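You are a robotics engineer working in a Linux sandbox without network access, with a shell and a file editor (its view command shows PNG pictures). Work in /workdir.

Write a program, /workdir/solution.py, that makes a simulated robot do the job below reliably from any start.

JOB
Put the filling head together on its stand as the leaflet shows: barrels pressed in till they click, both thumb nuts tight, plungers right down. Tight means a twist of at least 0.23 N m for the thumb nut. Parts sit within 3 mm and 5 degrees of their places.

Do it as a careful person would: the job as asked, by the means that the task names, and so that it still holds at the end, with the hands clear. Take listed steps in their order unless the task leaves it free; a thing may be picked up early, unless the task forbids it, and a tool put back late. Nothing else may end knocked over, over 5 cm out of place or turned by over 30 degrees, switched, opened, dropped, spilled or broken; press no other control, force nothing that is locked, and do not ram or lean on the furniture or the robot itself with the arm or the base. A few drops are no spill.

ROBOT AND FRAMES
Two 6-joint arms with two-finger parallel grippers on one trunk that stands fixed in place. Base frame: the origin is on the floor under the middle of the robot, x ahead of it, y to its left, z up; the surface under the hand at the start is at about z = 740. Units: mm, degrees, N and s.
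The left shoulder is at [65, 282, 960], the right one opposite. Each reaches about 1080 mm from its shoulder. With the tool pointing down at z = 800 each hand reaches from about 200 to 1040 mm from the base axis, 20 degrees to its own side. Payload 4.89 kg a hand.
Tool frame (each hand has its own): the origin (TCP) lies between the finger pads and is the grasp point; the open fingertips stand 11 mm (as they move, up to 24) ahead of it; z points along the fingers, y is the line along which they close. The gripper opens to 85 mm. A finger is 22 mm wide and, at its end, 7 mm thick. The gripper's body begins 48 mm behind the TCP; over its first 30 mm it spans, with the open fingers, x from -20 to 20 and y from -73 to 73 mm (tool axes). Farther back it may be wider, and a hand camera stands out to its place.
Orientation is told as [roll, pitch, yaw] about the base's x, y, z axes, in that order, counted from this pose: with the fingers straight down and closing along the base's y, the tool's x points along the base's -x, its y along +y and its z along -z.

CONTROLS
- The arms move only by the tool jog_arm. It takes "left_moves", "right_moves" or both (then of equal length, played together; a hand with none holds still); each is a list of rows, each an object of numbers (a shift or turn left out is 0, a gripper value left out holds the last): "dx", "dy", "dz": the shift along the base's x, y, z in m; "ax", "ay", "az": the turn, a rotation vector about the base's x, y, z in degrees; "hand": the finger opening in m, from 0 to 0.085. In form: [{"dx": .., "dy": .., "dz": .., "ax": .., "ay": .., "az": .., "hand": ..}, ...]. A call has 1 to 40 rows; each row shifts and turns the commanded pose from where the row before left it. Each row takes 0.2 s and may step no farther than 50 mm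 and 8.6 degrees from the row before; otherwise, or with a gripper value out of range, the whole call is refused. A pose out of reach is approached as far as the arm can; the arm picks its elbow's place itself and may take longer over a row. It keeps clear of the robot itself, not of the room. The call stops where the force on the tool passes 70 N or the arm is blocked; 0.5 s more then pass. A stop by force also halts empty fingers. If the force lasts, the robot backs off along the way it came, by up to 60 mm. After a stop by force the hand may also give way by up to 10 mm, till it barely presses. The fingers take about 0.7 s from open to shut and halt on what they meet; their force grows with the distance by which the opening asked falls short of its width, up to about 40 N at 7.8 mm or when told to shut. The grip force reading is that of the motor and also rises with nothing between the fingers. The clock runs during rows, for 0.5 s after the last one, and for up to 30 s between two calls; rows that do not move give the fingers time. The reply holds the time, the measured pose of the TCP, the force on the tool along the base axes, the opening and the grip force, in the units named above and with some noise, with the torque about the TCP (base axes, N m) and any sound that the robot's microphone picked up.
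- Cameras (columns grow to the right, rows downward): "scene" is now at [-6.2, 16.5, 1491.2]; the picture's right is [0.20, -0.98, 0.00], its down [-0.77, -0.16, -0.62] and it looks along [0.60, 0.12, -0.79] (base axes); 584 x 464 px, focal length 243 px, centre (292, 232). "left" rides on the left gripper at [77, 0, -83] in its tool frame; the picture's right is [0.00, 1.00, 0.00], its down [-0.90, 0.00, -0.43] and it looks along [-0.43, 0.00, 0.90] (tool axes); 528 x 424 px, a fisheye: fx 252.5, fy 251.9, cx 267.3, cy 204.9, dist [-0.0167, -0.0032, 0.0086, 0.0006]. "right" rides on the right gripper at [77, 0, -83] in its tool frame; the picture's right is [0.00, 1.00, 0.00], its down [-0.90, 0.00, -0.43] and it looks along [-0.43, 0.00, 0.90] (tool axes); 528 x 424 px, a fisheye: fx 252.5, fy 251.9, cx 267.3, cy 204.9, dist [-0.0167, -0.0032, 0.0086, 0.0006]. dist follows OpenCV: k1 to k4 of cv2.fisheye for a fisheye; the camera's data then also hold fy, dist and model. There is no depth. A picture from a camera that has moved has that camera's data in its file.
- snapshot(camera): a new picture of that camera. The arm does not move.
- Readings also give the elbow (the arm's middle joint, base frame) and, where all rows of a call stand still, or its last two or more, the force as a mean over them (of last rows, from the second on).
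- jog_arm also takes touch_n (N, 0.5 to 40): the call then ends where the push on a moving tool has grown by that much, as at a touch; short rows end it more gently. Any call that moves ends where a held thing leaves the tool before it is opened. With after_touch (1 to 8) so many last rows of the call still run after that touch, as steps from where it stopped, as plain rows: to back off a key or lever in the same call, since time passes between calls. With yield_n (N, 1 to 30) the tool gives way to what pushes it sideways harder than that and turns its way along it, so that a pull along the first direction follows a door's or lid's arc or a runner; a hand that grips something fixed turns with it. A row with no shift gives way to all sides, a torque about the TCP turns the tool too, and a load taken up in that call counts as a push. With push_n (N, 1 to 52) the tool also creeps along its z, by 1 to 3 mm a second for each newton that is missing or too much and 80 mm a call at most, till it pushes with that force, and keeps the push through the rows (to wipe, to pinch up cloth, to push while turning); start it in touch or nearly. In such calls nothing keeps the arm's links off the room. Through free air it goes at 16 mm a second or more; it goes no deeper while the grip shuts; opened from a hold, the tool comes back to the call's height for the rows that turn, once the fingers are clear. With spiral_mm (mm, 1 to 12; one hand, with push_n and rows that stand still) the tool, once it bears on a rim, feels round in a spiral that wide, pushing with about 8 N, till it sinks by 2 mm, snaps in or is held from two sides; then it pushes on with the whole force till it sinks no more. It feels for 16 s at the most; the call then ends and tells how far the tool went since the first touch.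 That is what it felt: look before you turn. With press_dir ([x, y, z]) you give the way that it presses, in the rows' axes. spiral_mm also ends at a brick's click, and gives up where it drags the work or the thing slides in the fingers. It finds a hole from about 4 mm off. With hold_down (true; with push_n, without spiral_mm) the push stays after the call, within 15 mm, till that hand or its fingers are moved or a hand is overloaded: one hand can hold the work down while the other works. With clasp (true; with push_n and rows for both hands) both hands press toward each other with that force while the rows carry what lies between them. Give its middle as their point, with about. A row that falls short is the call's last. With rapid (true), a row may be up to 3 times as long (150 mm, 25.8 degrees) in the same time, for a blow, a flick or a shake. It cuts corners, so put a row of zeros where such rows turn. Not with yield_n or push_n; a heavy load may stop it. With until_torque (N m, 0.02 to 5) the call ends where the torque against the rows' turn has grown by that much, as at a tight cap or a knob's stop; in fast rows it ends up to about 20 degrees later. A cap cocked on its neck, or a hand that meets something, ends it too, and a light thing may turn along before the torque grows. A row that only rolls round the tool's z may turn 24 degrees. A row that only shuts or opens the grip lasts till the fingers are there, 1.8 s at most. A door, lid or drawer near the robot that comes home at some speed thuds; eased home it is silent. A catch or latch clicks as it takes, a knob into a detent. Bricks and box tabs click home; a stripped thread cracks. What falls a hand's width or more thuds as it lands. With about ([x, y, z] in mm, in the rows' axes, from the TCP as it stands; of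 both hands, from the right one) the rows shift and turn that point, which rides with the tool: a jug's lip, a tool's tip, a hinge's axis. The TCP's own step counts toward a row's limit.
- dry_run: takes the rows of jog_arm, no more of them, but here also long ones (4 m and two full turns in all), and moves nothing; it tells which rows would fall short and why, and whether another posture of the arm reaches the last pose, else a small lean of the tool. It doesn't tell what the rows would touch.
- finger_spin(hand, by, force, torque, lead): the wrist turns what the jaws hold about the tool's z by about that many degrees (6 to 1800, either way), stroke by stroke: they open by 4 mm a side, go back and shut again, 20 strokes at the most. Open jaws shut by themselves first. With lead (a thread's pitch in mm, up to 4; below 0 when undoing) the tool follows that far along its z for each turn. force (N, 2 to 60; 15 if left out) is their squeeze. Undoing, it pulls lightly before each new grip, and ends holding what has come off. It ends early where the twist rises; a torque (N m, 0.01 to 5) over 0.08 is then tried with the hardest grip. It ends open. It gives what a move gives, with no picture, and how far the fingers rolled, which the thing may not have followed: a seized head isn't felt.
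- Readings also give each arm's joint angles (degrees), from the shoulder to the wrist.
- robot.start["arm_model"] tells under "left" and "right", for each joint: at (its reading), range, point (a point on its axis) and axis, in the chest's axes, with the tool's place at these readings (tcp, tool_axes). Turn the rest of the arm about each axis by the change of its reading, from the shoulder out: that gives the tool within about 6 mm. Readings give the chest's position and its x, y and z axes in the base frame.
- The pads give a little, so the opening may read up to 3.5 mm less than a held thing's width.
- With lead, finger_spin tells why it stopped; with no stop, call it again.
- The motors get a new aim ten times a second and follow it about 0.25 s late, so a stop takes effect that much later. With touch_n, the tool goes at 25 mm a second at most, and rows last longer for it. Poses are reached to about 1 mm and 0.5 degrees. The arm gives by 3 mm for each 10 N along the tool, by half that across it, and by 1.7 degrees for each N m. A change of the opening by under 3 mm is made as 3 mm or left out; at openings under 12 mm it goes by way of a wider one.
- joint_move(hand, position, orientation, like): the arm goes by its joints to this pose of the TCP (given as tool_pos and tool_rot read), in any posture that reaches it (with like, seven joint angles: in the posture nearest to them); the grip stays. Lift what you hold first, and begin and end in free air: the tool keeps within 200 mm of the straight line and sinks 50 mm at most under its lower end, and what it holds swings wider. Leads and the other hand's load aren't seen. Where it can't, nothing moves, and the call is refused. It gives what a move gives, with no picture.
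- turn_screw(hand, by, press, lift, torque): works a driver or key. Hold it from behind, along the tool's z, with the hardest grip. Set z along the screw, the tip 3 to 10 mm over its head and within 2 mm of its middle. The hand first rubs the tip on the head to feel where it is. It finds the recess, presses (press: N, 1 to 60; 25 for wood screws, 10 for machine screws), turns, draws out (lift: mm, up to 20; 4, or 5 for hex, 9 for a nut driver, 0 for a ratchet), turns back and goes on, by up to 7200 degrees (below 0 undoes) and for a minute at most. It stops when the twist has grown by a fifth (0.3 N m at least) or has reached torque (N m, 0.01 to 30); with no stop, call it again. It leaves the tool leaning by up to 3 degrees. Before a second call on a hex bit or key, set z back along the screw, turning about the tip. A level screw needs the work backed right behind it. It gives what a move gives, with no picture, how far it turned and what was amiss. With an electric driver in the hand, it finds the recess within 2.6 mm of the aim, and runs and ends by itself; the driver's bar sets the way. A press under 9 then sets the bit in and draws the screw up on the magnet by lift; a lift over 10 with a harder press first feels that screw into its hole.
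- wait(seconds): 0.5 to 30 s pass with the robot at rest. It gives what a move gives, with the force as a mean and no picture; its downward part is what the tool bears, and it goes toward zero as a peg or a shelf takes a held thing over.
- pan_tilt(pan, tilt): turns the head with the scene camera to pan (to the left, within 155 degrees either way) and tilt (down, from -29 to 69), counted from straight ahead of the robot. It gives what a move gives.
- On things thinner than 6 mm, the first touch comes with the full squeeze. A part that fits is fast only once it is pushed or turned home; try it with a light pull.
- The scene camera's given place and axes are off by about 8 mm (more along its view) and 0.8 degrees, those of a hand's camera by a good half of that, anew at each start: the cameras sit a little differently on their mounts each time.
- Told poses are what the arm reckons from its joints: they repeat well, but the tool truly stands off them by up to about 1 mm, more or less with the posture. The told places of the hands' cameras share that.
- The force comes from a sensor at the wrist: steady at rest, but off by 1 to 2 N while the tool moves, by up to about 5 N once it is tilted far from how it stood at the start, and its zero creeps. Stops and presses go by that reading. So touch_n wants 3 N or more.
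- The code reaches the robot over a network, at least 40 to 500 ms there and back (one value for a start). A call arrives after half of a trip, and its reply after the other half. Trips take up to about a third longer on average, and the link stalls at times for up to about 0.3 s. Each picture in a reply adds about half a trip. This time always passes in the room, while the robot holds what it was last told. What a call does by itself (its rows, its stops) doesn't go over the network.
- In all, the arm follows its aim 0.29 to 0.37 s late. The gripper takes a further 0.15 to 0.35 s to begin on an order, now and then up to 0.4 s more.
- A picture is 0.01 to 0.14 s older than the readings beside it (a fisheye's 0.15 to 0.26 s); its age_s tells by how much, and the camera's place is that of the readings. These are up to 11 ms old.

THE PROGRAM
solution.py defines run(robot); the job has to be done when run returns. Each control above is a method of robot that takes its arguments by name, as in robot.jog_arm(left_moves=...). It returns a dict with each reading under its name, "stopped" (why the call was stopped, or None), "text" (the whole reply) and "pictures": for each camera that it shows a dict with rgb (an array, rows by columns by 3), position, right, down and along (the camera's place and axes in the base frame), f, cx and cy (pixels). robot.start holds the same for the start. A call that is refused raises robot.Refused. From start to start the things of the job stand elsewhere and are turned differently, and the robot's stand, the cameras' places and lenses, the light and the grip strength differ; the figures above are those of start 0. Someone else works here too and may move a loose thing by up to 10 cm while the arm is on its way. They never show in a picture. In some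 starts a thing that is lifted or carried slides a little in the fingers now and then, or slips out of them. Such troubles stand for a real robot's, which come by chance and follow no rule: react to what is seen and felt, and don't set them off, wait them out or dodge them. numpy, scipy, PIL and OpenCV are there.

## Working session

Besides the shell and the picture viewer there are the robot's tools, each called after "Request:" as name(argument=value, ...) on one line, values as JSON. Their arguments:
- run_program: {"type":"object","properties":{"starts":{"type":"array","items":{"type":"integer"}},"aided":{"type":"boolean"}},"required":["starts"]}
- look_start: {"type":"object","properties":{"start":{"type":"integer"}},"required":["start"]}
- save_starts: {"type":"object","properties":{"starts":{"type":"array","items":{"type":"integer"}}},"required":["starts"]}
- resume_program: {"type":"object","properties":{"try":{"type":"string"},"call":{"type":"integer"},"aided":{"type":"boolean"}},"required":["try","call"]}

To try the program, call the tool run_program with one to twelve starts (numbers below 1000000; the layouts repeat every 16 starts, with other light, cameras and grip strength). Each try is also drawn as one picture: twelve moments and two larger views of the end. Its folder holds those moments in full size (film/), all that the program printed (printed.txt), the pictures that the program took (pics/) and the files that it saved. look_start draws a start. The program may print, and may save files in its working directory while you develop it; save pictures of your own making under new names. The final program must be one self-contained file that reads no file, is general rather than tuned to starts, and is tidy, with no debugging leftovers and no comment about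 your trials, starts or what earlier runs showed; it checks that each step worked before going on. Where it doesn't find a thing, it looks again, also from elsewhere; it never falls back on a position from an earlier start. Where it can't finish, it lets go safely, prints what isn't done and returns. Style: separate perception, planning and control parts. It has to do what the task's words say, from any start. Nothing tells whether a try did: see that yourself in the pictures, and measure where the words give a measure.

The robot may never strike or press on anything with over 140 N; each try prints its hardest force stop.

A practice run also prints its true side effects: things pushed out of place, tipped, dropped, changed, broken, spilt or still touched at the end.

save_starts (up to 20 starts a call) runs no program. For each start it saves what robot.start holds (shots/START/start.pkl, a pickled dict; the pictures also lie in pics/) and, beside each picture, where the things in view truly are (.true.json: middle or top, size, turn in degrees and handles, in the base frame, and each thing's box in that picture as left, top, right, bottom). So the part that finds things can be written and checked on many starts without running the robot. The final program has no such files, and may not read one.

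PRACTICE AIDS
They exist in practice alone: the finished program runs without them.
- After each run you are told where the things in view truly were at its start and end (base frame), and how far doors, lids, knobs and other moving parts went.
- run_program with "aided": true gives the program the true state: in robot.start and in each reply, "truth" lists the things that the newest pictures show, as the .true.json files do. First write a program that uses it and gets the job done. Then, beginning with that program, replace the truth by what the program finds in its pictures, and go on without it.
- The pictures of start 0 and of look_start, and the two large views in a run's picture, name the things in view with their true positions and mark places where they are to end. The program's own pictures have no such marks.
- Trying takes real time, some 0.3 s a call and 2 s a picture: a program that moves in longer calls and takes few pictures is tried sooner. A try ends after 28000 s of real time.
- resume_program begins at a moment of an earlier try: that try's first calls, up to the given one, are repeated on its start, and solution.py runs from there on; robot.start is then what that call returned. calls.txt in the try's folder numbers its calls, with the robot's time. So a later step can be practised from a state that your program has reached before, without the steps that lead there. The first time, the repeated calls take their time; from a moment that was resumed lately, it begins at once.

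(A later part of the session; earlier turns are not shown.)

```bash
cd /workdir && cat src/a_math.py src/b_models.py src/c_camera.py
```

```text
"""Puts the filling head together on its stand: nozzles, barrels, guide plate, thumb nuts, plungers.

The file runs from geometry and models through perception and planning to control and the job itself.
Lengths are in mm and angles in degrees, in the robot's base frame unless a name says otherwise.
"""
import heapq
from collections import namedtuple
from contextlib import contextmanager
from copy import copy
from functools import cached_property, lru_cache
from itertools import product

import cv2
import numpy as np
from scipy.ndimage import gaussian_filter, map_coordinates
from scipy.spatial.transform import Rotation

# ======================================================================================================
# Geometry
# ======================================================================================================

X, Y, Z = np.eye(3)
TOOL_DOWN = np.diag([-1.0, 1.0, -1.0])


def norm(v):
    return np.sqrt(np.sum(np.square(v), axis=-1))


def unit(v):
    v = np.asarray(v, float)
    return v / (norm(v)[..., None] + 1e-12)


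def cross(a, b):
    return np.array([a[1] * b[2] - a[2] * b[1], a[2] * b[0] - a[0] * b[2], a[0] * b[1] - a[1] * b[0]])


def turn(rotation_vector):
    return cv2.Rodrigues(np.radians(np.asarray(rotation_vector, float)))[0]


def rotvec(matrix):
    return Rotation.from_matrix(matrix).as_rotvec(degrees=True)


def heading(deg):
    return np.array([np.cos(np.radians(deg)), np.sin(np.radians(deg)), 0.0])


def bearing(v):
    return float(np.degrees(np.arctan2(v[1], v[0])))


def angle(a, b):
    return float(np.degrees(np.arctan2(norm(cross(a, b)), np.dot(a, b))))


def angle_about(a, b, axis):
    return float(np.degrees(np.arctan2(cross(a, b) @ axis, a @ b - (a @ axis) * (b @ axis))))


def wrap(deg):
    return (deg + 180.0) % 360.0 - 180.0


def swing(a, b):
    """The shortest rotation that takes direction a to direction b."""
    axis = cross(a, b)
    return turn((unit(axis) if norm(axis) > 1e-9 else axes_along(a)[:, 0]) * angle(a, b))


def axes_from(z, y):
    """Right-handed axes (as columns) with this z and, as nearly as can be, this y."""
    z = unit(z)
    x = unit(cross(y, z))
    return np.column_stack([x, cross(z, x), z])


def axes_along(z):
    return axes_from(z, Y if abs(unit(z)[1]) < 0.8 else X)


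def spread(half, spacing):
    """Evenly spaced values that fill the span from -half to half, about so far apart."""
    count = max(1, int(round(2 * half / spacing)))
    return ((np.arange(count) + 0.5) / count * 2 - 1) * half


def grid(*values):
    return np.stack(np.meshgrid(*values, indexing="ij"), axis=-1).reshape(-1, len(values))


def directions(middle, reach, spacing):
    """Directions, about so many degrees apart, within that angle of the middle one."""
    depth = 1 - np.cos(np.radians(reach))
    count = int(2 * np.pi * depth / np.radians(spacing) ** 2)
    z, phase = 1 - depth * (np.arange(count) + 0.5) / count, np.arange(count) * np.pi * (3 - np.sqrt(5))
    return np.column_stack([np.sqrt(1 - z * z) * np.cos(phase), np.sqrt(1 - z * z) * np.sin(phase), z]) @ axes_along(middle).T


class Pose:
    """A rigid placement: position p, and axes as the columns of R."""

    def __init__(self, p=(0, 0, 0), R=None):
        self.p = np.array(p, float)
        self.R = np.eye(3) if R is None else np.array(R, float)

    def __mul__(self, other):
        return Pose(self.p + self.R @ other.p, self.R @ other.R)

    def inverse(self):
        return Pose(-self.R.T @ self.p, self.R.T)

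    def to_world(self, points):
        return np.asarray(points, float) @ self.R.T + self.p

    def to_local(self, points):
        return (np.asarray(points, float) - self.p) @ self.R

    def shifted(self, shift):
        return Pose(self.p + shift, self.R)

    def nudged(self, step):
        """Moved by step[:3] and turned by step[3:], both in its own axes."""
        return self * Pose(step[:3], turn(step[3:6]))

    @property
    def axis(self):
        return self.R[:, 2]


class Solid:
    """A convex body about its middle; half holds its half sizes along its own axes."""

    def __init__(self, pose, half):
        self.pose, self.half = pose, np.array(half, float)

    def moved(self, pose):
        return type(self)(pose * self.pose, self.half)

    def grown(self, margin):
        return type(self)(self.pose, self.half + margin)

    @cached_property
    def corners(self):
        return self.pose.to_world(grid(*[(-1, 1)] * 3) * self.half)

    def distance(self, points):
        """From each point to the surface; below zero inside."""
        excess = self._excess(self.pose.to_local(points))
        return norm(np.maximum(excess, 0)) + np.minimum(excess.max(axis=-1), 0)

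    def entry(self, eye, rays):
        """How many lengths of each ray lie between the eye and the body; infinite where it misses."""
        near, far = self._span(self.pose.to_local(eye), rays @ self.pose.R + 1e-12)
        return np.where((near < far) & (far > 0), near, np.inf)

    def edges(self, eye, spacing):
        """Points on its edges and outline as seen from the eye, and the edges' directions there."""
        points, tangents = self._edges(self.pose.to_local(eye), spacing)
        return self.pose.to_world(points), tangents @ self.pose.R.T


class Box(Solid):
    def _excess(self, points):
        return np.abs(points) - self.half

    def _span(self, eye, rays):
        a, b = (-self.half - eye) / rays, (self.half - eye) / rays
        return np.minimum(a, b).max(axis=-1), np.maximum(a, b).min(axis=-1)

    def _edges(self, eye, spacing):
        lines = [grid(*[spread(h, spacing) if k == along else (-h, h) for k, h in enumerate(self.half)])
                 for along in range(3)]
        return np.vstack(lines), np.repeat(np.eye(3), [len(line) for line in lines], axis=0)

    def skin(self, spacing):
        points = grid(*[np.linspace(-h, h, int(np.ceil(2 * h / spacing)) + 1) for h in self.half])
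        return self.pose.to_world(points[self._excess(points).max(axis=1) > -1e-6])


class Cylinder(Solid):
    def _excess(self, points):
        return np.stack([norm(points[..., :2]) - self.half[0], np.abs(points[..., 2]) - self.half[2]], axis=-1)

    def _span(self, eye, rays):
        radius, _, length = self.half
        (x, y, z), (dx, dy, dz) = np.moveaxis(eye, -1, 0), np.moveaxis(rays, -1, 0)
        a, b = dx * dx + dy * dy, dx * x + dy * y
        root = np.sqrt(np.maximum(b * b - a * (x * x + y * y - radius ** 2), 0))
        low, high = (-length - z) / dz, (length - z) / dz
        return (np.maximum((-b - root) / a, np.minimum(low, high)),
                np.minimum((-b + root) / a, np.maximum(low, high)))

    def _ring(self, spacing):
        phase = np.radians(spread(180, min(45, np.degrees(spacing / self.half[0]))))
        return np.column_stack([np.cos(phase), np.sin(phase), 0 * phase])

    def _edges(self, eye, spacing):
        radius, _, length = self.half
        ring, heights = self._ring(spacing), np.outer(spread(length, spacing), Z)
        aside = np.degrees(np.arccos(min(1.0, radius / (norm(eye[:2]) + 1e-9))))
        rims = [radius * ring + end * length * Z for end in (-1, 1)]
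        flanks = [heights + radius * heading(bearing(eye) + side * aside) for side in (-1, 1)]
        return np.vstack(rims + flanks), np.vstack([np.cross(Z, ring)] * 2 + [np.tile(Z, (2 * len(heights), 1))])

    def skin(self, spacing):
        radius, _, length = self.half
        heights = np.linspace(-length, length, int(np.ceil(2 * length / spacing)) + 1)
        wall = [radius * self._ring(spacing) + z * Z for z in heights]
        caps = [r * self._ring(spacing * radius / r) + z * Z
                for r in np.arange(radius - spacing, 1, -spacing) for z in (-length, length)]
        return self.pose.to_world(np.vstack(wall + caps))


def block(x, y, half_x, half_y, bottom, top):
    return Box(Pose([x, y, (bottom + top) / 2]), [half_x, half_y, (top - bottom) / 2])


def post(x, y, radius, bottom, top):
    return Cylinder(Pose([x, y, (bottom + top) / 2]), [radius, radius, (top - bottom) / 2])


def placed(solids, pose):
    return [solid.moved(pose) for solid in solids]


def unhidden(points, eye, solids):
    """Which points the eye sees past the solids; one that lies on a solid's surface counts as seen."""
    rays = points - eye
    limit = 1 - 0.6 / norm(rays)
    seen = np.ones(len(points), bool)
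    for solid in solids:
        seen &= solid.grown(-0.05).entry(eye, rays) > limit
    return seen


def robust_step(residuals, values, prior, spreads, scale):
    """Improves the values of a nearly linear least-squares problem that has outliers and a Gaussian prior."""
    errors = residuals(values)
    slopes = np.column_stack([(residuals(values + 0.01 * e) - errors) / 0.01 for e in np.eye(len(values))])
    stiffness, step = (scale / np.asarray(spreads, float)) ** 2, np.zeros(len(values))
    for width in scale * np.array([4, 3, 2, 1.5, 1, 1, 1, 1]):
        weighted = slopes / (1 + ((errors + slopes @ step) / width) ** 2)[:, None]
        step = np.linalg.solve(weighted.T @ slopes + np.diag(stiffness),
                               -weighted.T @ errors - stiffness * (values - prior))
    return values + step


# ======================================================================================================
# Models: the station, the parts and the gripper
# ======================================================================================================

TABLE_HEIGHT = 740.0

# The station's frame stands on the table under the middle hole of the shelf, with x to the rear.
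HOLE_YS = (0, -42, 42)
STUD_YS = (-94, 94)
SHELF_TOP, POST_TOP, STUD_TOP = 72, 140, 164
PLATE_REST = Pose([-120, 0, 20])
PEGS = [np.array([10, 215 + y, 4]) for y in (-44, 0, 44)]
PLUNGER_SLOTS = [np.array([10, -215 + y, 6]) for y in (-44, 0, 44)]

# Solids, and the rims of the holes in them as flat discs.
Shape = namedtuple("Shape", "solids holes")
STAND = Shape(
    [block(0, 0, 45, 112, 0, 10), block(0, 0, 20, 84, 62, SHELF_TOP)]
    + [block(0, y, 12, 10, 10, POST_TOP) for y in STUD_YS] + [post(0, y, 4, POST_TOP, STUD_TOP) for y in STUD_YS],
    [post(0, y, 6.7, SHELF_TOP, SHELF_TOP) for y in HOLE_YS])
NOZZLE_RACK = Shape([block(-80, 215, 18, 78, 0, 3), block(-80, 215, 16, 62, 3, 46)],
                    [post(-80, 215 + y, 6.5, 46, 46) for y in (-44, 0, 44)])
PEG_PLATE = Shape([block(10, 215, 18, 78, 0, 4)] + [post(x, y, 7.6, z, 18) for x, y, z in PEGS], [])
PLUNGER_RACK = Shape([block(10, -215, 18, 78, 0, 3), block(10, -215, 16, 62, 3, 26)],
                     [post(x, y, 8.6, 26, 26) for x, y, _ in PLUNGER_SLOTS])
LANDMARKS = [STAND, NOZZLE_RACK, PEG_PLATE, PLUNGER_RACK]
FIXED_SOLIDS = ([solid for fixture in LANDMARKS for solid in fixture.solids]
                + [block(0, 0, 25, 64, 10, 16), block(-120, 0, 22, 95, 0, 3)]
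                + [block(-120, y, 18, 5, 3, 16) for y in (-66, 66)])

LEAFLET_HALF_WIDTH, LEAFLET_HALF_DEPTH, LEAFLET_HEIGHT = 210, 96.5, 265


def leaf(side):
    """One of the two leaves of a tent card that stands about its frame's origin and faces along -x."""
    lean = np.degrees(np.arctan2(LEAFLET_HALF_DEPTH, LEAFLET_HEIGHT))
    half = [1, LEAFLET_HALF_WIDTH, np.hypot(LEAFLET_HALF_DEPTH, LEAFLET_HEIGHT) / 2]
    return Box(Pose([side * (LEAFLET_HALF_DEPTH / 2 - 1), 0, LEAFLET_HEIGHT / 2], turn(-side * lean * Y)), half)


LEAFLET = Shape([leaf(-1), leaf(1)], [])


class Kind:
    """A kind of part. Its frame lies at its middle, with z up as it sits in the filling head.

    solids: the first is the body that is gripped; so many as painted tells have the kind's colour.
    looks: its shape as its edges show in a picture, which chamfers make slimmer.
    tilts: those of its axis in which it rests on a table; layings: those in which it may be let go there.
    seats: its places in the station's frame; entry: how far over its seat it first meets a rim.
    """

    def __init__(self, name, solids, painted, looks, tilts, layings, seats, entry):
        self.name, self.solids, self.painted, self.looks = name, solids, solids[:painted], looks
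        self.tilts, self.layings = tilts, layings
        self.seats, self.entry = [np.array(seat, float) for seat in seats], entry
        self.body = solids[0]
        self.round, self.reversible = isinstance(self.body, Cylinder), len(solids) == 1
        self.width, self.size = 2 * self.body.half[0], self.body.half.max()
        self.grain = self.body.half.prod() ** (1 / 3) / 6
        self.skin = np.vstack([solid.skin(5) for solid in solids])
        for hole in looks.holes:
            self.skin = self.skin[norm((self.skin - hole.pose.p)[:, :2]) > hole.half[0] + 0.5]
        self.reach = self.skin[:, 2].max()
        self.blob = np.average([solid.pose.p for solid in self.painted], axis=0,
                               weights=[solid.half[0] * solid.half[2] for solid in self.painted])

    def height(self, axes):
        """How far its middle stands above its lowest point."""
        return -(self.skin @ axes[2]).min()


def turned(*sections):
    """The solids of a round part, from its sections (radius, bottom, top)."""
    return [post(0, 0, *section) for section in sections]


def rims(radius, heights, ys=(0,)):
    return [post(0, y, radius, z, z) for y in ys for z in heights]


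NOZZLE = Kind(
    "nozzle", turned((14, 11, 27), (6, 1, 11), (3.5, -3, 1), (1.5, -27, -3)), painted=3,
    looks=Shape(turned((13.5, 11.2, 27), (5.8, 1, 11.2), (1.5, -26.5, 1)), []),
    tilts=(89.5, 72, 180), layings=(89.5, 55, 180), seats=[(0, y, 61) for y in HOLE_YS], entry=38)
BARREL = Kind(
    "barrel", turned((11, -40, 40)), painted=1,
    looks=Shape(turned((11, -39.5, 39.5)), []),
    tilts=(90, 0), layings=(90, 0), seats=[(0, y, 118) for y in HOLE_YS], entry=10)
PLATE = Kind(
    "guide plate", [block(0, 0, 18, 108, -4, 4)], painted=1,
    looks=Shape([block(0, 0, 18, 108, -3, 3)], rims(11.5, [-3, 3], HOLE_YS) + rims(4.4, [-3, 3], STUD_YS)),
    tilts=(0,), layings=(0, 20, -20, 40, -40), seats=[(0, 0, POST_TOP + 4)], entry=24)
NUT = Kind(
    "thumb nut", turned((14, -3, 8.5), (8.5, -8.5, -3)), painted=2,
    looks=Shape(turned((13.5, -3.5, 9), (8.5, -8.3, -3.5)), rims(4.2, [-8.3, 9])),
    tilts=(0, 180, 90), layings=(0, 90, 180), seats=[(0, y, POST_TOP + 16.5) for y in STUD_YS], entry=16)
PLUNGER = Kind(
    "plunger", turned((11, 43, 57), (3, -41, 43), (8, 6, 11), (8, -57, -41)), painted=1,
    looks=Shape(turned((10.3, 43.2, 57.5), (3, -41, 43.2), (8, 6.5, 11.5), (8.2, -54.8, -41)), []),
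    tilts=(88.3,), layings=(88.3, 60), seats=[(0, y, 135) for y in HOLE_YS], entry=80)
KINDS = [NOZZLE, BARREL, PLATE, NUT, PLUNGER]
RACKED = {BARREL: [peg + 40 * Z for peg in PEGS], PLATE: [PLATE_REST.p],
          PLUNGER: [slot + 57 * Z for slot in PLUNGER_SLOTS]}


class Part:
    """One part: where it is believed to be, and the number of the seat in which it is fitted."""

    def __init__(self, kind, pose):
        self.kind, self.pose, self.seat = kind, pose, None

    @property
    def solids(self):
        return placed(self.kind.solids, self.pose)

    @contextmanager
    def supposed_at(self, pose):
        kept, self.pose = self.pose, pose
        yield
        self.pose = kept


class Scene:
    """All that is known to stand on the table."""

    def __init__(self, station):
        self.station = station
        self.fixtures = placed(FIXED_SOLIDS, station)
        self.surroundings, self.clutter, self.parts = [], [], []
        self.bounds = np.array([[-400, -560], [380, 560]], float)

    @property
    def table(self):
        return self.station.p[2]

    def seat(self, kind, index):
        return self.station * Pose(kind.seats[index])

    def open_seats(self, kind):
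        """The seats of this kind that are empty, if the parts that go in before it are all fitted."""
        fitted = [(part.kind, part.seat) for part in self.parts]
        ready = all((earlier, index) in fitted for earlier in KINDS[:KINDS.index(kind)] for index in range(len(earlier.seats)))
        return [index for index in range(len(kind.seats)) if ready and (kind, index) not in fitted]

    def loose(self, kind):
        return [part for part in self.parts if part.kind is kind and part.seat is None]

    def part_solids(self, without=()):
        return [solid for part in self.parts if part not in without for solid in part.solids]

    def solids(self, without=()):
        return self.fixtures + self.surroundings + self.part_solids(without)

    def obstacles(self, without=()):
        """The solids to keep clear of, with a wide berth for what is no part of the job."""
        clutter = [box for box in self.clutter if all(box.distance(part.pose.p) > 0 for part in self.parts)]
        return self.fixtures + [solid.grown(5) for solid in self.surroundings] + clutter + self.part_solids(without)


def bar(start, end, half_width, half_thickness):
    """A flat link between two points of the tool's y-z plane."""
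    start, end = np.r_[0, start], np.r_[0, end]
    along = end - start
    return Box(Pose((start + end) / 2, axes_from(along, cross(along, X))),
               [half_width, half_thickness, norm(along) / 2 + 4])


WIDEST = 85.0
PAD_HALF_WIDTH, PAD_LENGTH = 11.0, 37.5


def fingertip(opening):
    """How far the fingertips stand ahead of the TCP."""
    return np.sqrt(57.5 ** 2 - (min(opening, WIDEST) / 2 - 5.7) ** 2) - 33


@lru_cache(maxsize=None)
def finger_solids(opening):
    tip, gap = fingertip(opening), opening / 2
    elbow = np.interp(opening, [28, WIDEST], [59.5, 62]), np.interp(opening, [0, 28, WIDEST], [-63, -71, -87])
    solids = []
    for side in (-1, 1):
        inner, outer = (side * (gap + 7.5), tip - 44.5), (side * (gap + 25.5), tip - 51)
        solids += [block(0, side * (gap + 3.75), PAD_HALF_WIDTH, 3.75, tip - PAD_LENGTH, tip),
                   block(0, side * (gap + 10.5), 8, 3, tip - 42, tip - 6),
                   bar(inner, outer, 13.5, 6.5),
                   bar(outer, (side * elbow[0], elbow[1]), 13.5, 6.5),
                   bar(inner, (side * 13.2, -77.5), 19.5, 6.5)]
    return solids


PALM_SOLIDS = [block(0, 0, 20, 20, -80, -50), block(0, 0, 25, 36, -100, -64), post(0, 0, 38, -145, -92)]
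MOUNTED_SOLIDS = [block(-43, 0, 12, 15, -120, -80), block(55, 0, 25, 16, -128, -102),
                  Box(Pose([85, 0, -99], turn(-25.5 * Y)), [23, 23, 21])]


# ======================================================================================================
# Perception: cameras and colours
# ======================================================================================================

TABLE_COLOUR = np.array([0.235, 0.330, 0.435])


class Camera:
    """The fisheye camera on one hand: its lens, its place on the tool and its colour balance."""

    def __init__(self, picture, tool):
        self.size = picture["rgb"].shape[1::-1]
        self.focal = np.array([picture["f"], picture["fy"]])
        self.centre = np.array([picture["cx"], picture["cy"]])
        self.distortion = np.r_[np.asarray(picture["dist"])[::-1], 1]
        told = Pose(picture["position"], axes_from(picture["along"], picture["down"]))
        self.mount = tool.inverse() * told
        self.arm_error = np.zeros(3)
        self.gains, self.table_level = np.ones(3), 380.0
        offsets = (grid(*map(np.arange, self.size)) - self.centre) / self.focal
        angles = np.linspace(0, 1.5, 300)
        off_axis = np.interp(norm(offsets), angles * np.polyval(self.distortion, angles ** 2), angles)[:, None]
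        rays = np.hstack([unit(offsets) * np.sin(off_axis), np.cos(off_axis)])
        self.rays = rays.reshape(*self.size, 3).transpose(1, 0, 2)
        self.field = self.rays[..., 2] > np.cos(np.radians(58))

    def pixels(self, points):
        """Where points, given in the camera's axes, appear."""
        radius = norm(points[..., :2]) + 1e-9
        off_axis = np.arctan2(radius, points[..., 2])
        bent = off_axis * np.polyval(self.distortion, np.minimum(off_axis, 1.5) ** 2)
        return points[..., :2] * (bent / radius)[..., None] * self.focal + self.centre

    def depth_map(self, solids):
        """For each pixel the distance to the nearest of the solids, which are given in the camera's axes."""
        depth = np.full(self.field.shape, np.inf)
        for solid in solids:
            outline = self.pixels(solid.edges(np.zeros(3), max(solid.half.max() / 4, 3))[0])
            low = np.clip(outline.min(axis=0) - 12, 0, self.size).astype(int)
            high = np.clip(outline.max(axis=0) + 12, 0, self.size).astype(int)
            window = slice(low[1], high[1]), slice(low[0], high[0])
            depth[window] = np.minimum(depth[window], solid.entry(np.zeros(3), self.rays[window]))
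        return depth


def ramp(value, low, high):
    return np.clip((value - low) / (high - low), 0, 1)


def sample(image, pixels, how=cv2.INTER_LINEAR):
    """The image's values at the pixels; zero outside it."""
    flat = pixels.reshape(-1, 2).astype(np.float32)
    padded = np.resize(flat, (len(flat) // 1024 + 1, 1024, 2))
    values = cv2.remap(np.asarray(image, np.float32), padded, None, how).reshape(-1, *image.shape[2:])
    return values[:len(flat)].reshape(pixels.shape[:-1] + image.shape[2:])


class View:
    """One picture, with the tool's pose, the fingers' opening and the other arm's solids when it was taken."""

    def __init__(self, camera, picture, tool, opening, other_arm=()):
        self.camera, self.tool, self.opening, self.other_arm = camera, tool, opening, other_arm
        self.rgb = np.asarray(picture["rgb"], np.float32)
        self._balance()
        self.rgb = cv2.GaussianBlur(self.rgb, (0, 0), 0.7)

    @property
    def pose(self):
        return self.tool.shifted(self.camera.arm_error) * self.camera.mount

    def project(self, points):
        return self.camera.pixels(self.pose.to_local(points))

    def _balance(self):
        """Takes the camera's colour cast out by the table's blue, where enough of that is in view."""
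        rays = self.camera.rays[::4, ::4] @ self.pose.R.T
        colours = cv2.blur(self.rgb, (3, 3))[::4, ::4][rays[..., 2] < -0.4]
        red, green, blue = colours.T
        colours = colours[(blue > 1.3 * red) & (blue > 1.1 * green) & (blue > 60) & (blue < 245)]
        if len(colours) > 1000:
            self.camera.gains = TABLE_COLOUR / np.median(colours / colours.sum(axis=1, keepdims=True), axis=0)
            self.camera.table_level = float(np.median(colours.sum(axis=1)))
        self.rgb, self.table_level = self.rgb * self.camera.gains.astype(np.float32), self.camera.table_level

    def depth_map(self, solids):
        return self.camera.depth_map(placed(solids, self.pose.inverse()))

    def hand_solids(self, margin):
        return [solid.grown(margin) for solid in finger_solids(round(self.opening)) + PALM_SOLIDS[:2]]

    def clear_of_hand(self, margin):
        """Mask of the pixels that show the room, and not the gripper or the lens's rim."""
        solids = placed(self.hand_solids(margin), self.camera.mount.inverse())
        return self.camera.field & np.isinf(self.camera.depth_map(solids))

    @cached_property
    def hand_depth(self):
        """The distance to the robot's own body for each pixel, and zero outside the lens's field."""
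        depth = self.camera.depth_map(placed(self.hand_solids(0.5), self.camera.mount.inverse()))
        return np.where(self.camera.field, np.minimum(depth, self.depth_map(self.other_arm)), 0).astype(np.float32)

    def sees(self, points, slack=0):
        return sample(self.hand_depth, self.project(points), cv2.INTER_NEAREST) > norm(points - self.pose.p) - slack

    def colour(self, kind):
        """For each pixel, from 0 to 1, how much it looks like that kind of part; with None, like the table."""
        rgb = cv2.medianBlur(self.rgb, 5) if kind is PLATE else self.rgb
        total = rgb.sum(axis=2)
        red, green, blue = np.moveaxis(rgb / (total[..., None] + 20), 2, 0)
        if kind is NOZZLE:
            pale = ramp(green - np.maximum(red, blue), 0.03, 0.05)
            return np.maximum(ramp(green - blue, -0.04, 0.02) * ramp(green - red, 0.09, 0.15), pale)
        if kind is BARREL:
            amber = (ramp(red - blue, 0.005, 0.035) * ramp(green - blue, 0.20, 0.15) * ramp(red - green, 0.16, 0.12)
                     * ramp(red - green, -0.015, 0.005))
            return cv2.morphologyEx(amber, cv2.MORPH_CLOSE, np.ones((5, 5)))
        if kind is NUT:
            brass = ramp(green - blue, 0.05, 0.11) * ramp(red - green, -0.12, -0.07) * ramp(red - green, 0.22, 0.17)
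            glare, shade = ramp(total, 560, 620), ramp(blue - green, 0.06, 0.03) * ramp(total, 300, 240)
            return np.maximum(brass, 0.6 * np.maximum(glare, shade))
        if kind is PLUNGER:
            return ramp(red - green, 0.07, 0.14) * ramp(green - blue, 0.09, 0.05)
        if kind is PLATE:
            dark = ramp(total / self.table_level, 0.85, 0.62) * ramp(green - red, 0.075, 0.055)
            return dark * ramp(blue - green, -0.01, 0.055)
        return ramp(blue - red, 0.06, 0.11) * ramp(blue - green, 0.0, 0.03) * ramp(green - red, 0.03, 0.05)


class EdgeMatch:
    """Points on a model's edges, and where those edges are found in one view."""

    STEP = 0.25

    def __init__(self, view, points, tangents, usable):
        """The points are where the edges are expected; usable masks the pixels that may be searched."""
        self.view = view
        pixels = view.project(points)
        along = view.project(points + 0.5 * tangents) - pixels
        self.index = np.flatnonzero((sample(usable, pixels) > 0.99) & (norm(along) > 0.08))
        self.pixels = pixels[self.index]
        self.normals = unit(along[self.index]) @ [[0, 1], [-1, 0]]

    def keep(self, mask):
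        self.index, self.pixels, self.normals = self.index[mask], self.pixels[mask], self.normals[mask]

    def _contrast(self, reach):
        offsets = np.arange(-reach - 0.5, reach + 0.6, self.STEP)
        line = sample(self.view.rgb, self.pixels[:, None] + offsets[:, None] * self.normals[:, None], cv2.INTER_CUBIC)
        return offsets[2:-2], norm(line[:, 4:] - line[:, :-4])

    def slide(self, reach):
        """Shifts all points together to where they lie on the most edges."""
        offsets, contrast = self._contrast(1.5 * reach)
        shifts = grid(*[np.arange(-reach, reach + 0.1, 0.75)] * 2)
        columns = np.round((self.normals @ shifts.T - offsets[0]) / self.STEP).astype(int)
        support = np.take_along_axis(np.sqrt(np.minimum(contrast, 60)), columns, axis=1)
        self.pixels = self.pixels + shifts[support.sum(axis=0).argmax()]

    def snap(self, reach, least=10):
        """Moves each point across its edge onto the nearest strong step in the picture, or drops it."""
        offsets, contrast = self._contrast(reach)
        before, middle, after = contrast[:, :-2], contrast[:, 1:-1], contrast[:, 2:]
        merit = middle * (middle > after) * (middle >= before) * np.exp(-0.5 * (offsets[1:-1] / reach) ** 2)
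        best = np.arange(len(merit)), merit.argmax(axis=1)
        fine = (before[best] - after[best]) / (before[best] - 2 * middle[best] + after[best] - 1e-6) / 2
        self.pixels = self.pixels + (offsets[best[1] + 1] + self.STEP * fine)[:, None] * self.normals
        self.keep(merit[best] > least)

    def errors(self, points, pose):
        """In pixels across the edges, for these model points seen by the camera at this pose."""
        shown = self.view.camera.pixels(pose.to_local(points[self.index]))
        return np.sum((shown - self.pixels) * self.normals, axis=1)


def visible_edges(shape, eye, hiders, spacing):
    points, tangents = map(np.vstack, zip(*[solid.edges(eye, spacing) for solid in shape.solids + shape.holes]))
    seen = unhidden(points, eye, hiders)
    return points[seen], tangents[seen]


def fit_edges(shape, pose, views, hiders, spreads, reaches, spacing, pivot=None):
    """Refines the pose of a body, whose shape is given in its own frame, on its edges.

    The spreads tell how far it may be off, in shifts along and turns about the axes of pivot.
    Returns the pose and the share of the expected edges that are found in their places.
    """
    pivot = pivot or pose
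    offset, values, share = pivot.inverse() * pose, np.zeros(6), 0.0

    def residuals(trial):
        to_body = (pivot.nudged(trial) * offset).inverse()
        return np.concatenate([match.errors(points, to_body * match.view.pose) for match, points in found])

    for reach in reaches:
        found, expected = [], 10
        for view in views:
            points, tangents = visible_edges(shape, pose.to_local(view.pose.p), shape.solids, spacing)
            shown = pose.to_world(points)
            seen = unhidden(shown, view.pose.p, hiders) & view.sees(shown)
            match = EdgeMatch(view, shown[seen], tangents[seen] @ pose.R.T, view.camera.field)
            if len(match.index) > 5:
                expected += len(match.index)
                match.snap(reach)
                found.append((match, points[seen]))
        if found:
            values = robust_step(residuals, values, 0, spreads, 0.4 + reach / 8)
            pose, share = pivot.nudged(values) * offset, np.exp(-(residuals(values) / 0.8) ** 2).sum() / expected
    return pose, share
```

```bash
cd /workdir && cat src/d_station.py | sed -n 1,185p
```

```text
# ======================================================================================================
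# Perception: the station
# ======================================================================================================

class TableMap:
    """A grid on the table, seen from above."""

    def __init__(self, frame, low, high, cell):
        self.frame, self.cell = frame, cell
        self.xs, self.ys = (np.arange(a, b, cell) for a, b in zip(low, high))
        self.shape = len(self.xs), len(self.ys)

    def points(self, height):
        return self.frame.to_world(grid(self.xs, self.ys, [height])).reshape(*self.shape, 3)

    def place(self, index):
        return self.frame.to_world([self.xs[index[0]], self.ys[index[1]], 0])


def find_station_roughly(views):
    """The station's frame to within a centimetre or so, and a score near 1 where the match is good."""
    cell = 5.0
    table = TableMap(Pose([0, 0, TABLE_HEIGHT]), (150, -750), (1150, 750), cell)
    tops = [solid for solid in FIXED_SOLIDS + [Box(PLATE_REST, [18, 108, 4])] if solid.half[:2].prod() > 900]
    heights = [0] + [solid.pose.p[2] + solid.half[2] for solid in tops]
    masks = [view.clear_of_hand(8) for view in views]
    signs = [mask * (1 - 2 * view.colour(None)) for view, mask in zip(views, masks)]
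    layers = []
    for height in heights:
        pixels = [view.project(table.points(height)) for view in views]
        layers.append(sum(map(sample, signs, pixels)) / np.maximum(1, sum(map(sample, masks, pixels))))
    patch = TableMap(Pose(), (-350, -350), (351, 351), cell).points(0)
    best = -np.inf, None
    for yaw in range(-45, 46, 3):
        local = patch @ turn(yaw * Z)
        gaps = np.array([solid.distance(local + solid.pose.p[2] * Z) for solid in tops])
        around = ((gaps.min(axis=0) > 8) & (gaps.min(axis=0) < 35)).astype(float)
        kernels = [-around / around.sum()] + list((gaps < 0) / np.sum(gaps < 0))
        score = sum(cv2.filter2D(layer, -1, kernel, borderType=cv2.BORDER_CONSTANT)
                    for layer, kernel in zip(layers, kernels))
        if score.max() > best[0]:
            best = score.max(), Pose(table.place(np.unravel_index(score.argmax(), score.shape)), turn(yaw * Z))
    return best[1], best[0]


def calibrate(views, rough):
    """Fits the station's frame and the cameras' mounts to the fixtures' edges.

    Returns the frame and, for the worse camera, the share of the expected edges that lie within a pixel.
    """
    cameras = list(dict.fromkeys(view.camera for view in views))
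    mounts = [camera.mount for camera in cameras]
    spreads = [30, 30, 1, 5] + [7, 7, 7, 0.5, 0.5, 0.5, 0.4, 0.4, 0.4] * len(cameras)
    values = np.zeros(len(spreads))

    def apply(trial):
        for camera, mount, own in zip(cameras, mounts, trial[4:].reshape(-1, 9)):
            camera.mount, camera.arm_error = mount.nudged(own), own[6:]
        return rough.nudged(np.r_[trial[:3], 0, 0, trial[3]])

    def residuals(trial):
        frame = apply(trial)
        return np.concatenate([match.errors(points, frame.inverse() * match.view.pose) for match, points, _ in found])

    for slide, reach in ((15, 2), (8, 2), (4, 2), (0, 2), (0, 1.5)):
        station, found = apply(values), []
        usable = {camera: next(view for view in views if view.camera is camera).clear_of_hand(2 + slide / 3)
                  for camera in cameras}
        for view, fixture in product(views, LANDMARKS):
            points, tangents = visible_edges(fixture, station.to_local(view.pose.p), FIXED_SOLIDS, 5)
            match = EdgeMatch(view, station.to_world(points), tangents @ station.R.T, usable[view.camera])
            expected = len(match.index)
            if expected > 40:
                if slide:
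                    match.slide(slide)
                match.snap(reach)
                found.append((match, points, expected))
        if not found:
            return rough, 0.0
        values = robust_step(residuals, values, 0, spreads, 0.4 + slide / 12)
    station, tally = apply(values), {camera: np.array([0, 1]) for camera in cameras}
    for match, points, expected in found:
        tally[match.view.camera] += np.sum(np.abs(match.errors(points, station.inverse() * match.view.pose)) < 1), expected
    return station, min(hits / expected for hits, expected in tally.values())


class Evidence:
    """What some views show of one kind's colour (None: the table's), where nothing known hides or explains it."""

    def __init__(self, kind, views, scene, without=(), margin=0):
        self.kind, self.hiders = kind, [solid.grown(margin) for solid in scene.solids(without)]
        twins = [solid.moved(part.pose).grown(1.5) for part in scene.parts
                 if part.kind is kind and part not in without for solid in kind.painted]
        self.layers = {view: self._layer(view, twins) for view in views}

    def _layer(self, view, twins):
        depth = np.minimum(np.minimum(view.depth_map(self.hiders), view.hand_depth), 1e4)
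        return np.dstack([2 * view.colour(self.kind) - 1, depth * np.isinf(view.depth_map(twins))]).astype(np.float32)

    def of(self, views):
        """The same, from these views alone."""
        part = copy(self)
        part.layers = {view: self.layers[view] for view in views}
        return part

    def votes(self, points):
        """For each point the sum of the views' votes, from -1 to 1 each, and how many views see it."""
        total, count = np.zeros((2,) + points.shape[:-1])
        for view, layer in self.layers.items():
            local = view.pose.to_local(points)
            vote, depth = np.moveaxis(sample(layer, view.camera.pixels(local), cv2.INTER_NEAREST), -1, 0)
            seen = depth > norm(local) - 3
            total += vote * seen
            count += seen
        return total, count


def table_bounds(table, bare):
    """The rectangle (low and high corner, in the station's frame) in which the table's top shows."""
    xs, ys = table.xs[bare.sum(axis=1) * table.cell > 150], table.ys[bare.sum(axis=0) * table.cell > 150]
    return np.array([[xs.min(), ys.min()], [xs.max(), ys.max()]])


def find_leaflets(scene, views, table, covered):
    """Tent cards, from their footprints among the covered cells, each then fitted to its edges."""
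    patch = TableMap(Pose(), (-260, -260), (261, 261), table.cell).points(0)
    footprint = block(0, 0, LEAFLET_HALF_DEPTH, LEAFLET_HALF_WIDTH, -99, 99)
    covered, solids = covered.astype(np.float32), []
    for _ in range(2):
        best = 0.9, None
        for yaw in range(-40, 41, 2):
            local = patch @ turn(yaw * Z)
            gap = footprint.distance(local)
            border = (np.abs(gap) < 20) & (local[..., 0] < 50)
            inner, outer = border & (gap < 0), border & (gap > 0)
            kernel = 0.5 * inner / inner.sum() + 0.5 * (gap < 0) / np.sum(gap < 0) - outer / outer.sum()
            score = cv2.filter2D(covered, -1, kernel, borderType=cv2.BORDER_CONSTANT)
            if score.max() > best[0]:
                place = table.place(np.unravel_index(score.argmax(), score.shape))
                best = score.max(), Pose(place, scene.station.R @ turn(yaw * Z))
        if best[1] is None:
            break
        covered[footprint.moved(best[1]).distance(table.points(0)) < 10] = 0
        pose, _ = fit_edges(LEAFLET, best[1], views, scene.fixtures, [5, 5, 0.01, 0.01, 0.01, 1.5], (5, 3), 12)
        solids += placed(LEAFLET.solids, pose)
    return solids


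def find_surroundings(scene, views):
    """Enters the table's extent, the wall behind it and the leaflets into the scene."""
    table = TableMap(scene.station, (-500, -900), (500, 700), 4.0)
    total, count = Evidence(None, views, scene).votes(table.points(0))
    bare = total + count > 1.5
    scene.bounds = table_bounds(table, total > 0.7 * count + 0.1)
    on_table = (table.xs <= scene.bounds[1, 0])[:, None] & (table.ys <= scene.bounds[1, 1])
    wall = block(scene.bounds[1, 0] + 50, 0, 50, 1500, 0, 1500).moved(scene.station)
    scene.surroundings = [wall] + find_leaflets(scene, views, table, (1.0 - 2 * bare) * (count > 0) * on_table)


def find_clutter(scene, views):
    """Enters a box over each patch of the table that something unknown covers."""
    table = TableMap(scene.station, scene.bounds[0] + 25, scene.bounds[1] - 25, 4.0)
    points = table.points(0)
    total, count = Evidence(None, views, scene, margin=4).votes(points)
    covered = (total + count < 0.5) & (count > 1)
    for card in scene.surroundings[1:]:
        covered &= card.distance(points) > 110 * (card.pose.to_local(points)[..., 0] * card.pose.axis[0] > 0) + 12
    covered = cv2.morphologyEx(covered.astype(np.uint8), cv2.MORPH_OPEN, np.ones((4, 4)))
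    scene.clutter = []
    for column, row, columns, rows, _ in cv2.connectedComponentsWithStats(covered)[2][1:]:
        half = np.array([rows, columns]) * table.cell / 2
        box = block(table.xs[row] + half[0] - 2, table.ys[column] + half[1] - 2, *(half + 3), 0, 85)
        scene.clutter.append(box.moved(scene.station))


def align_to_stand(view, scene, without=()):
    """Takes the arm's error out of a view, so that the stand and the parts fitted to it appear in their places."""
    fitted = [part for part in scene.parts if part.seat is not None]
    solids = [solid for part in fitted for solid in placed(part.kind.looks.solids, scene.station.inverse() * part.pose)]
    pose, _ = fit_edges(Shape(STAND.solids + solids, STAND.holes), scene.station, [view],
                        scene.part_solids(fitted + list(without)), [0.25] * 3 + [1e-3] * 3, (2, 1.5), 4)
    view.tool = view.tool.shifted(scene.station.p - pose.p)
    return view
```

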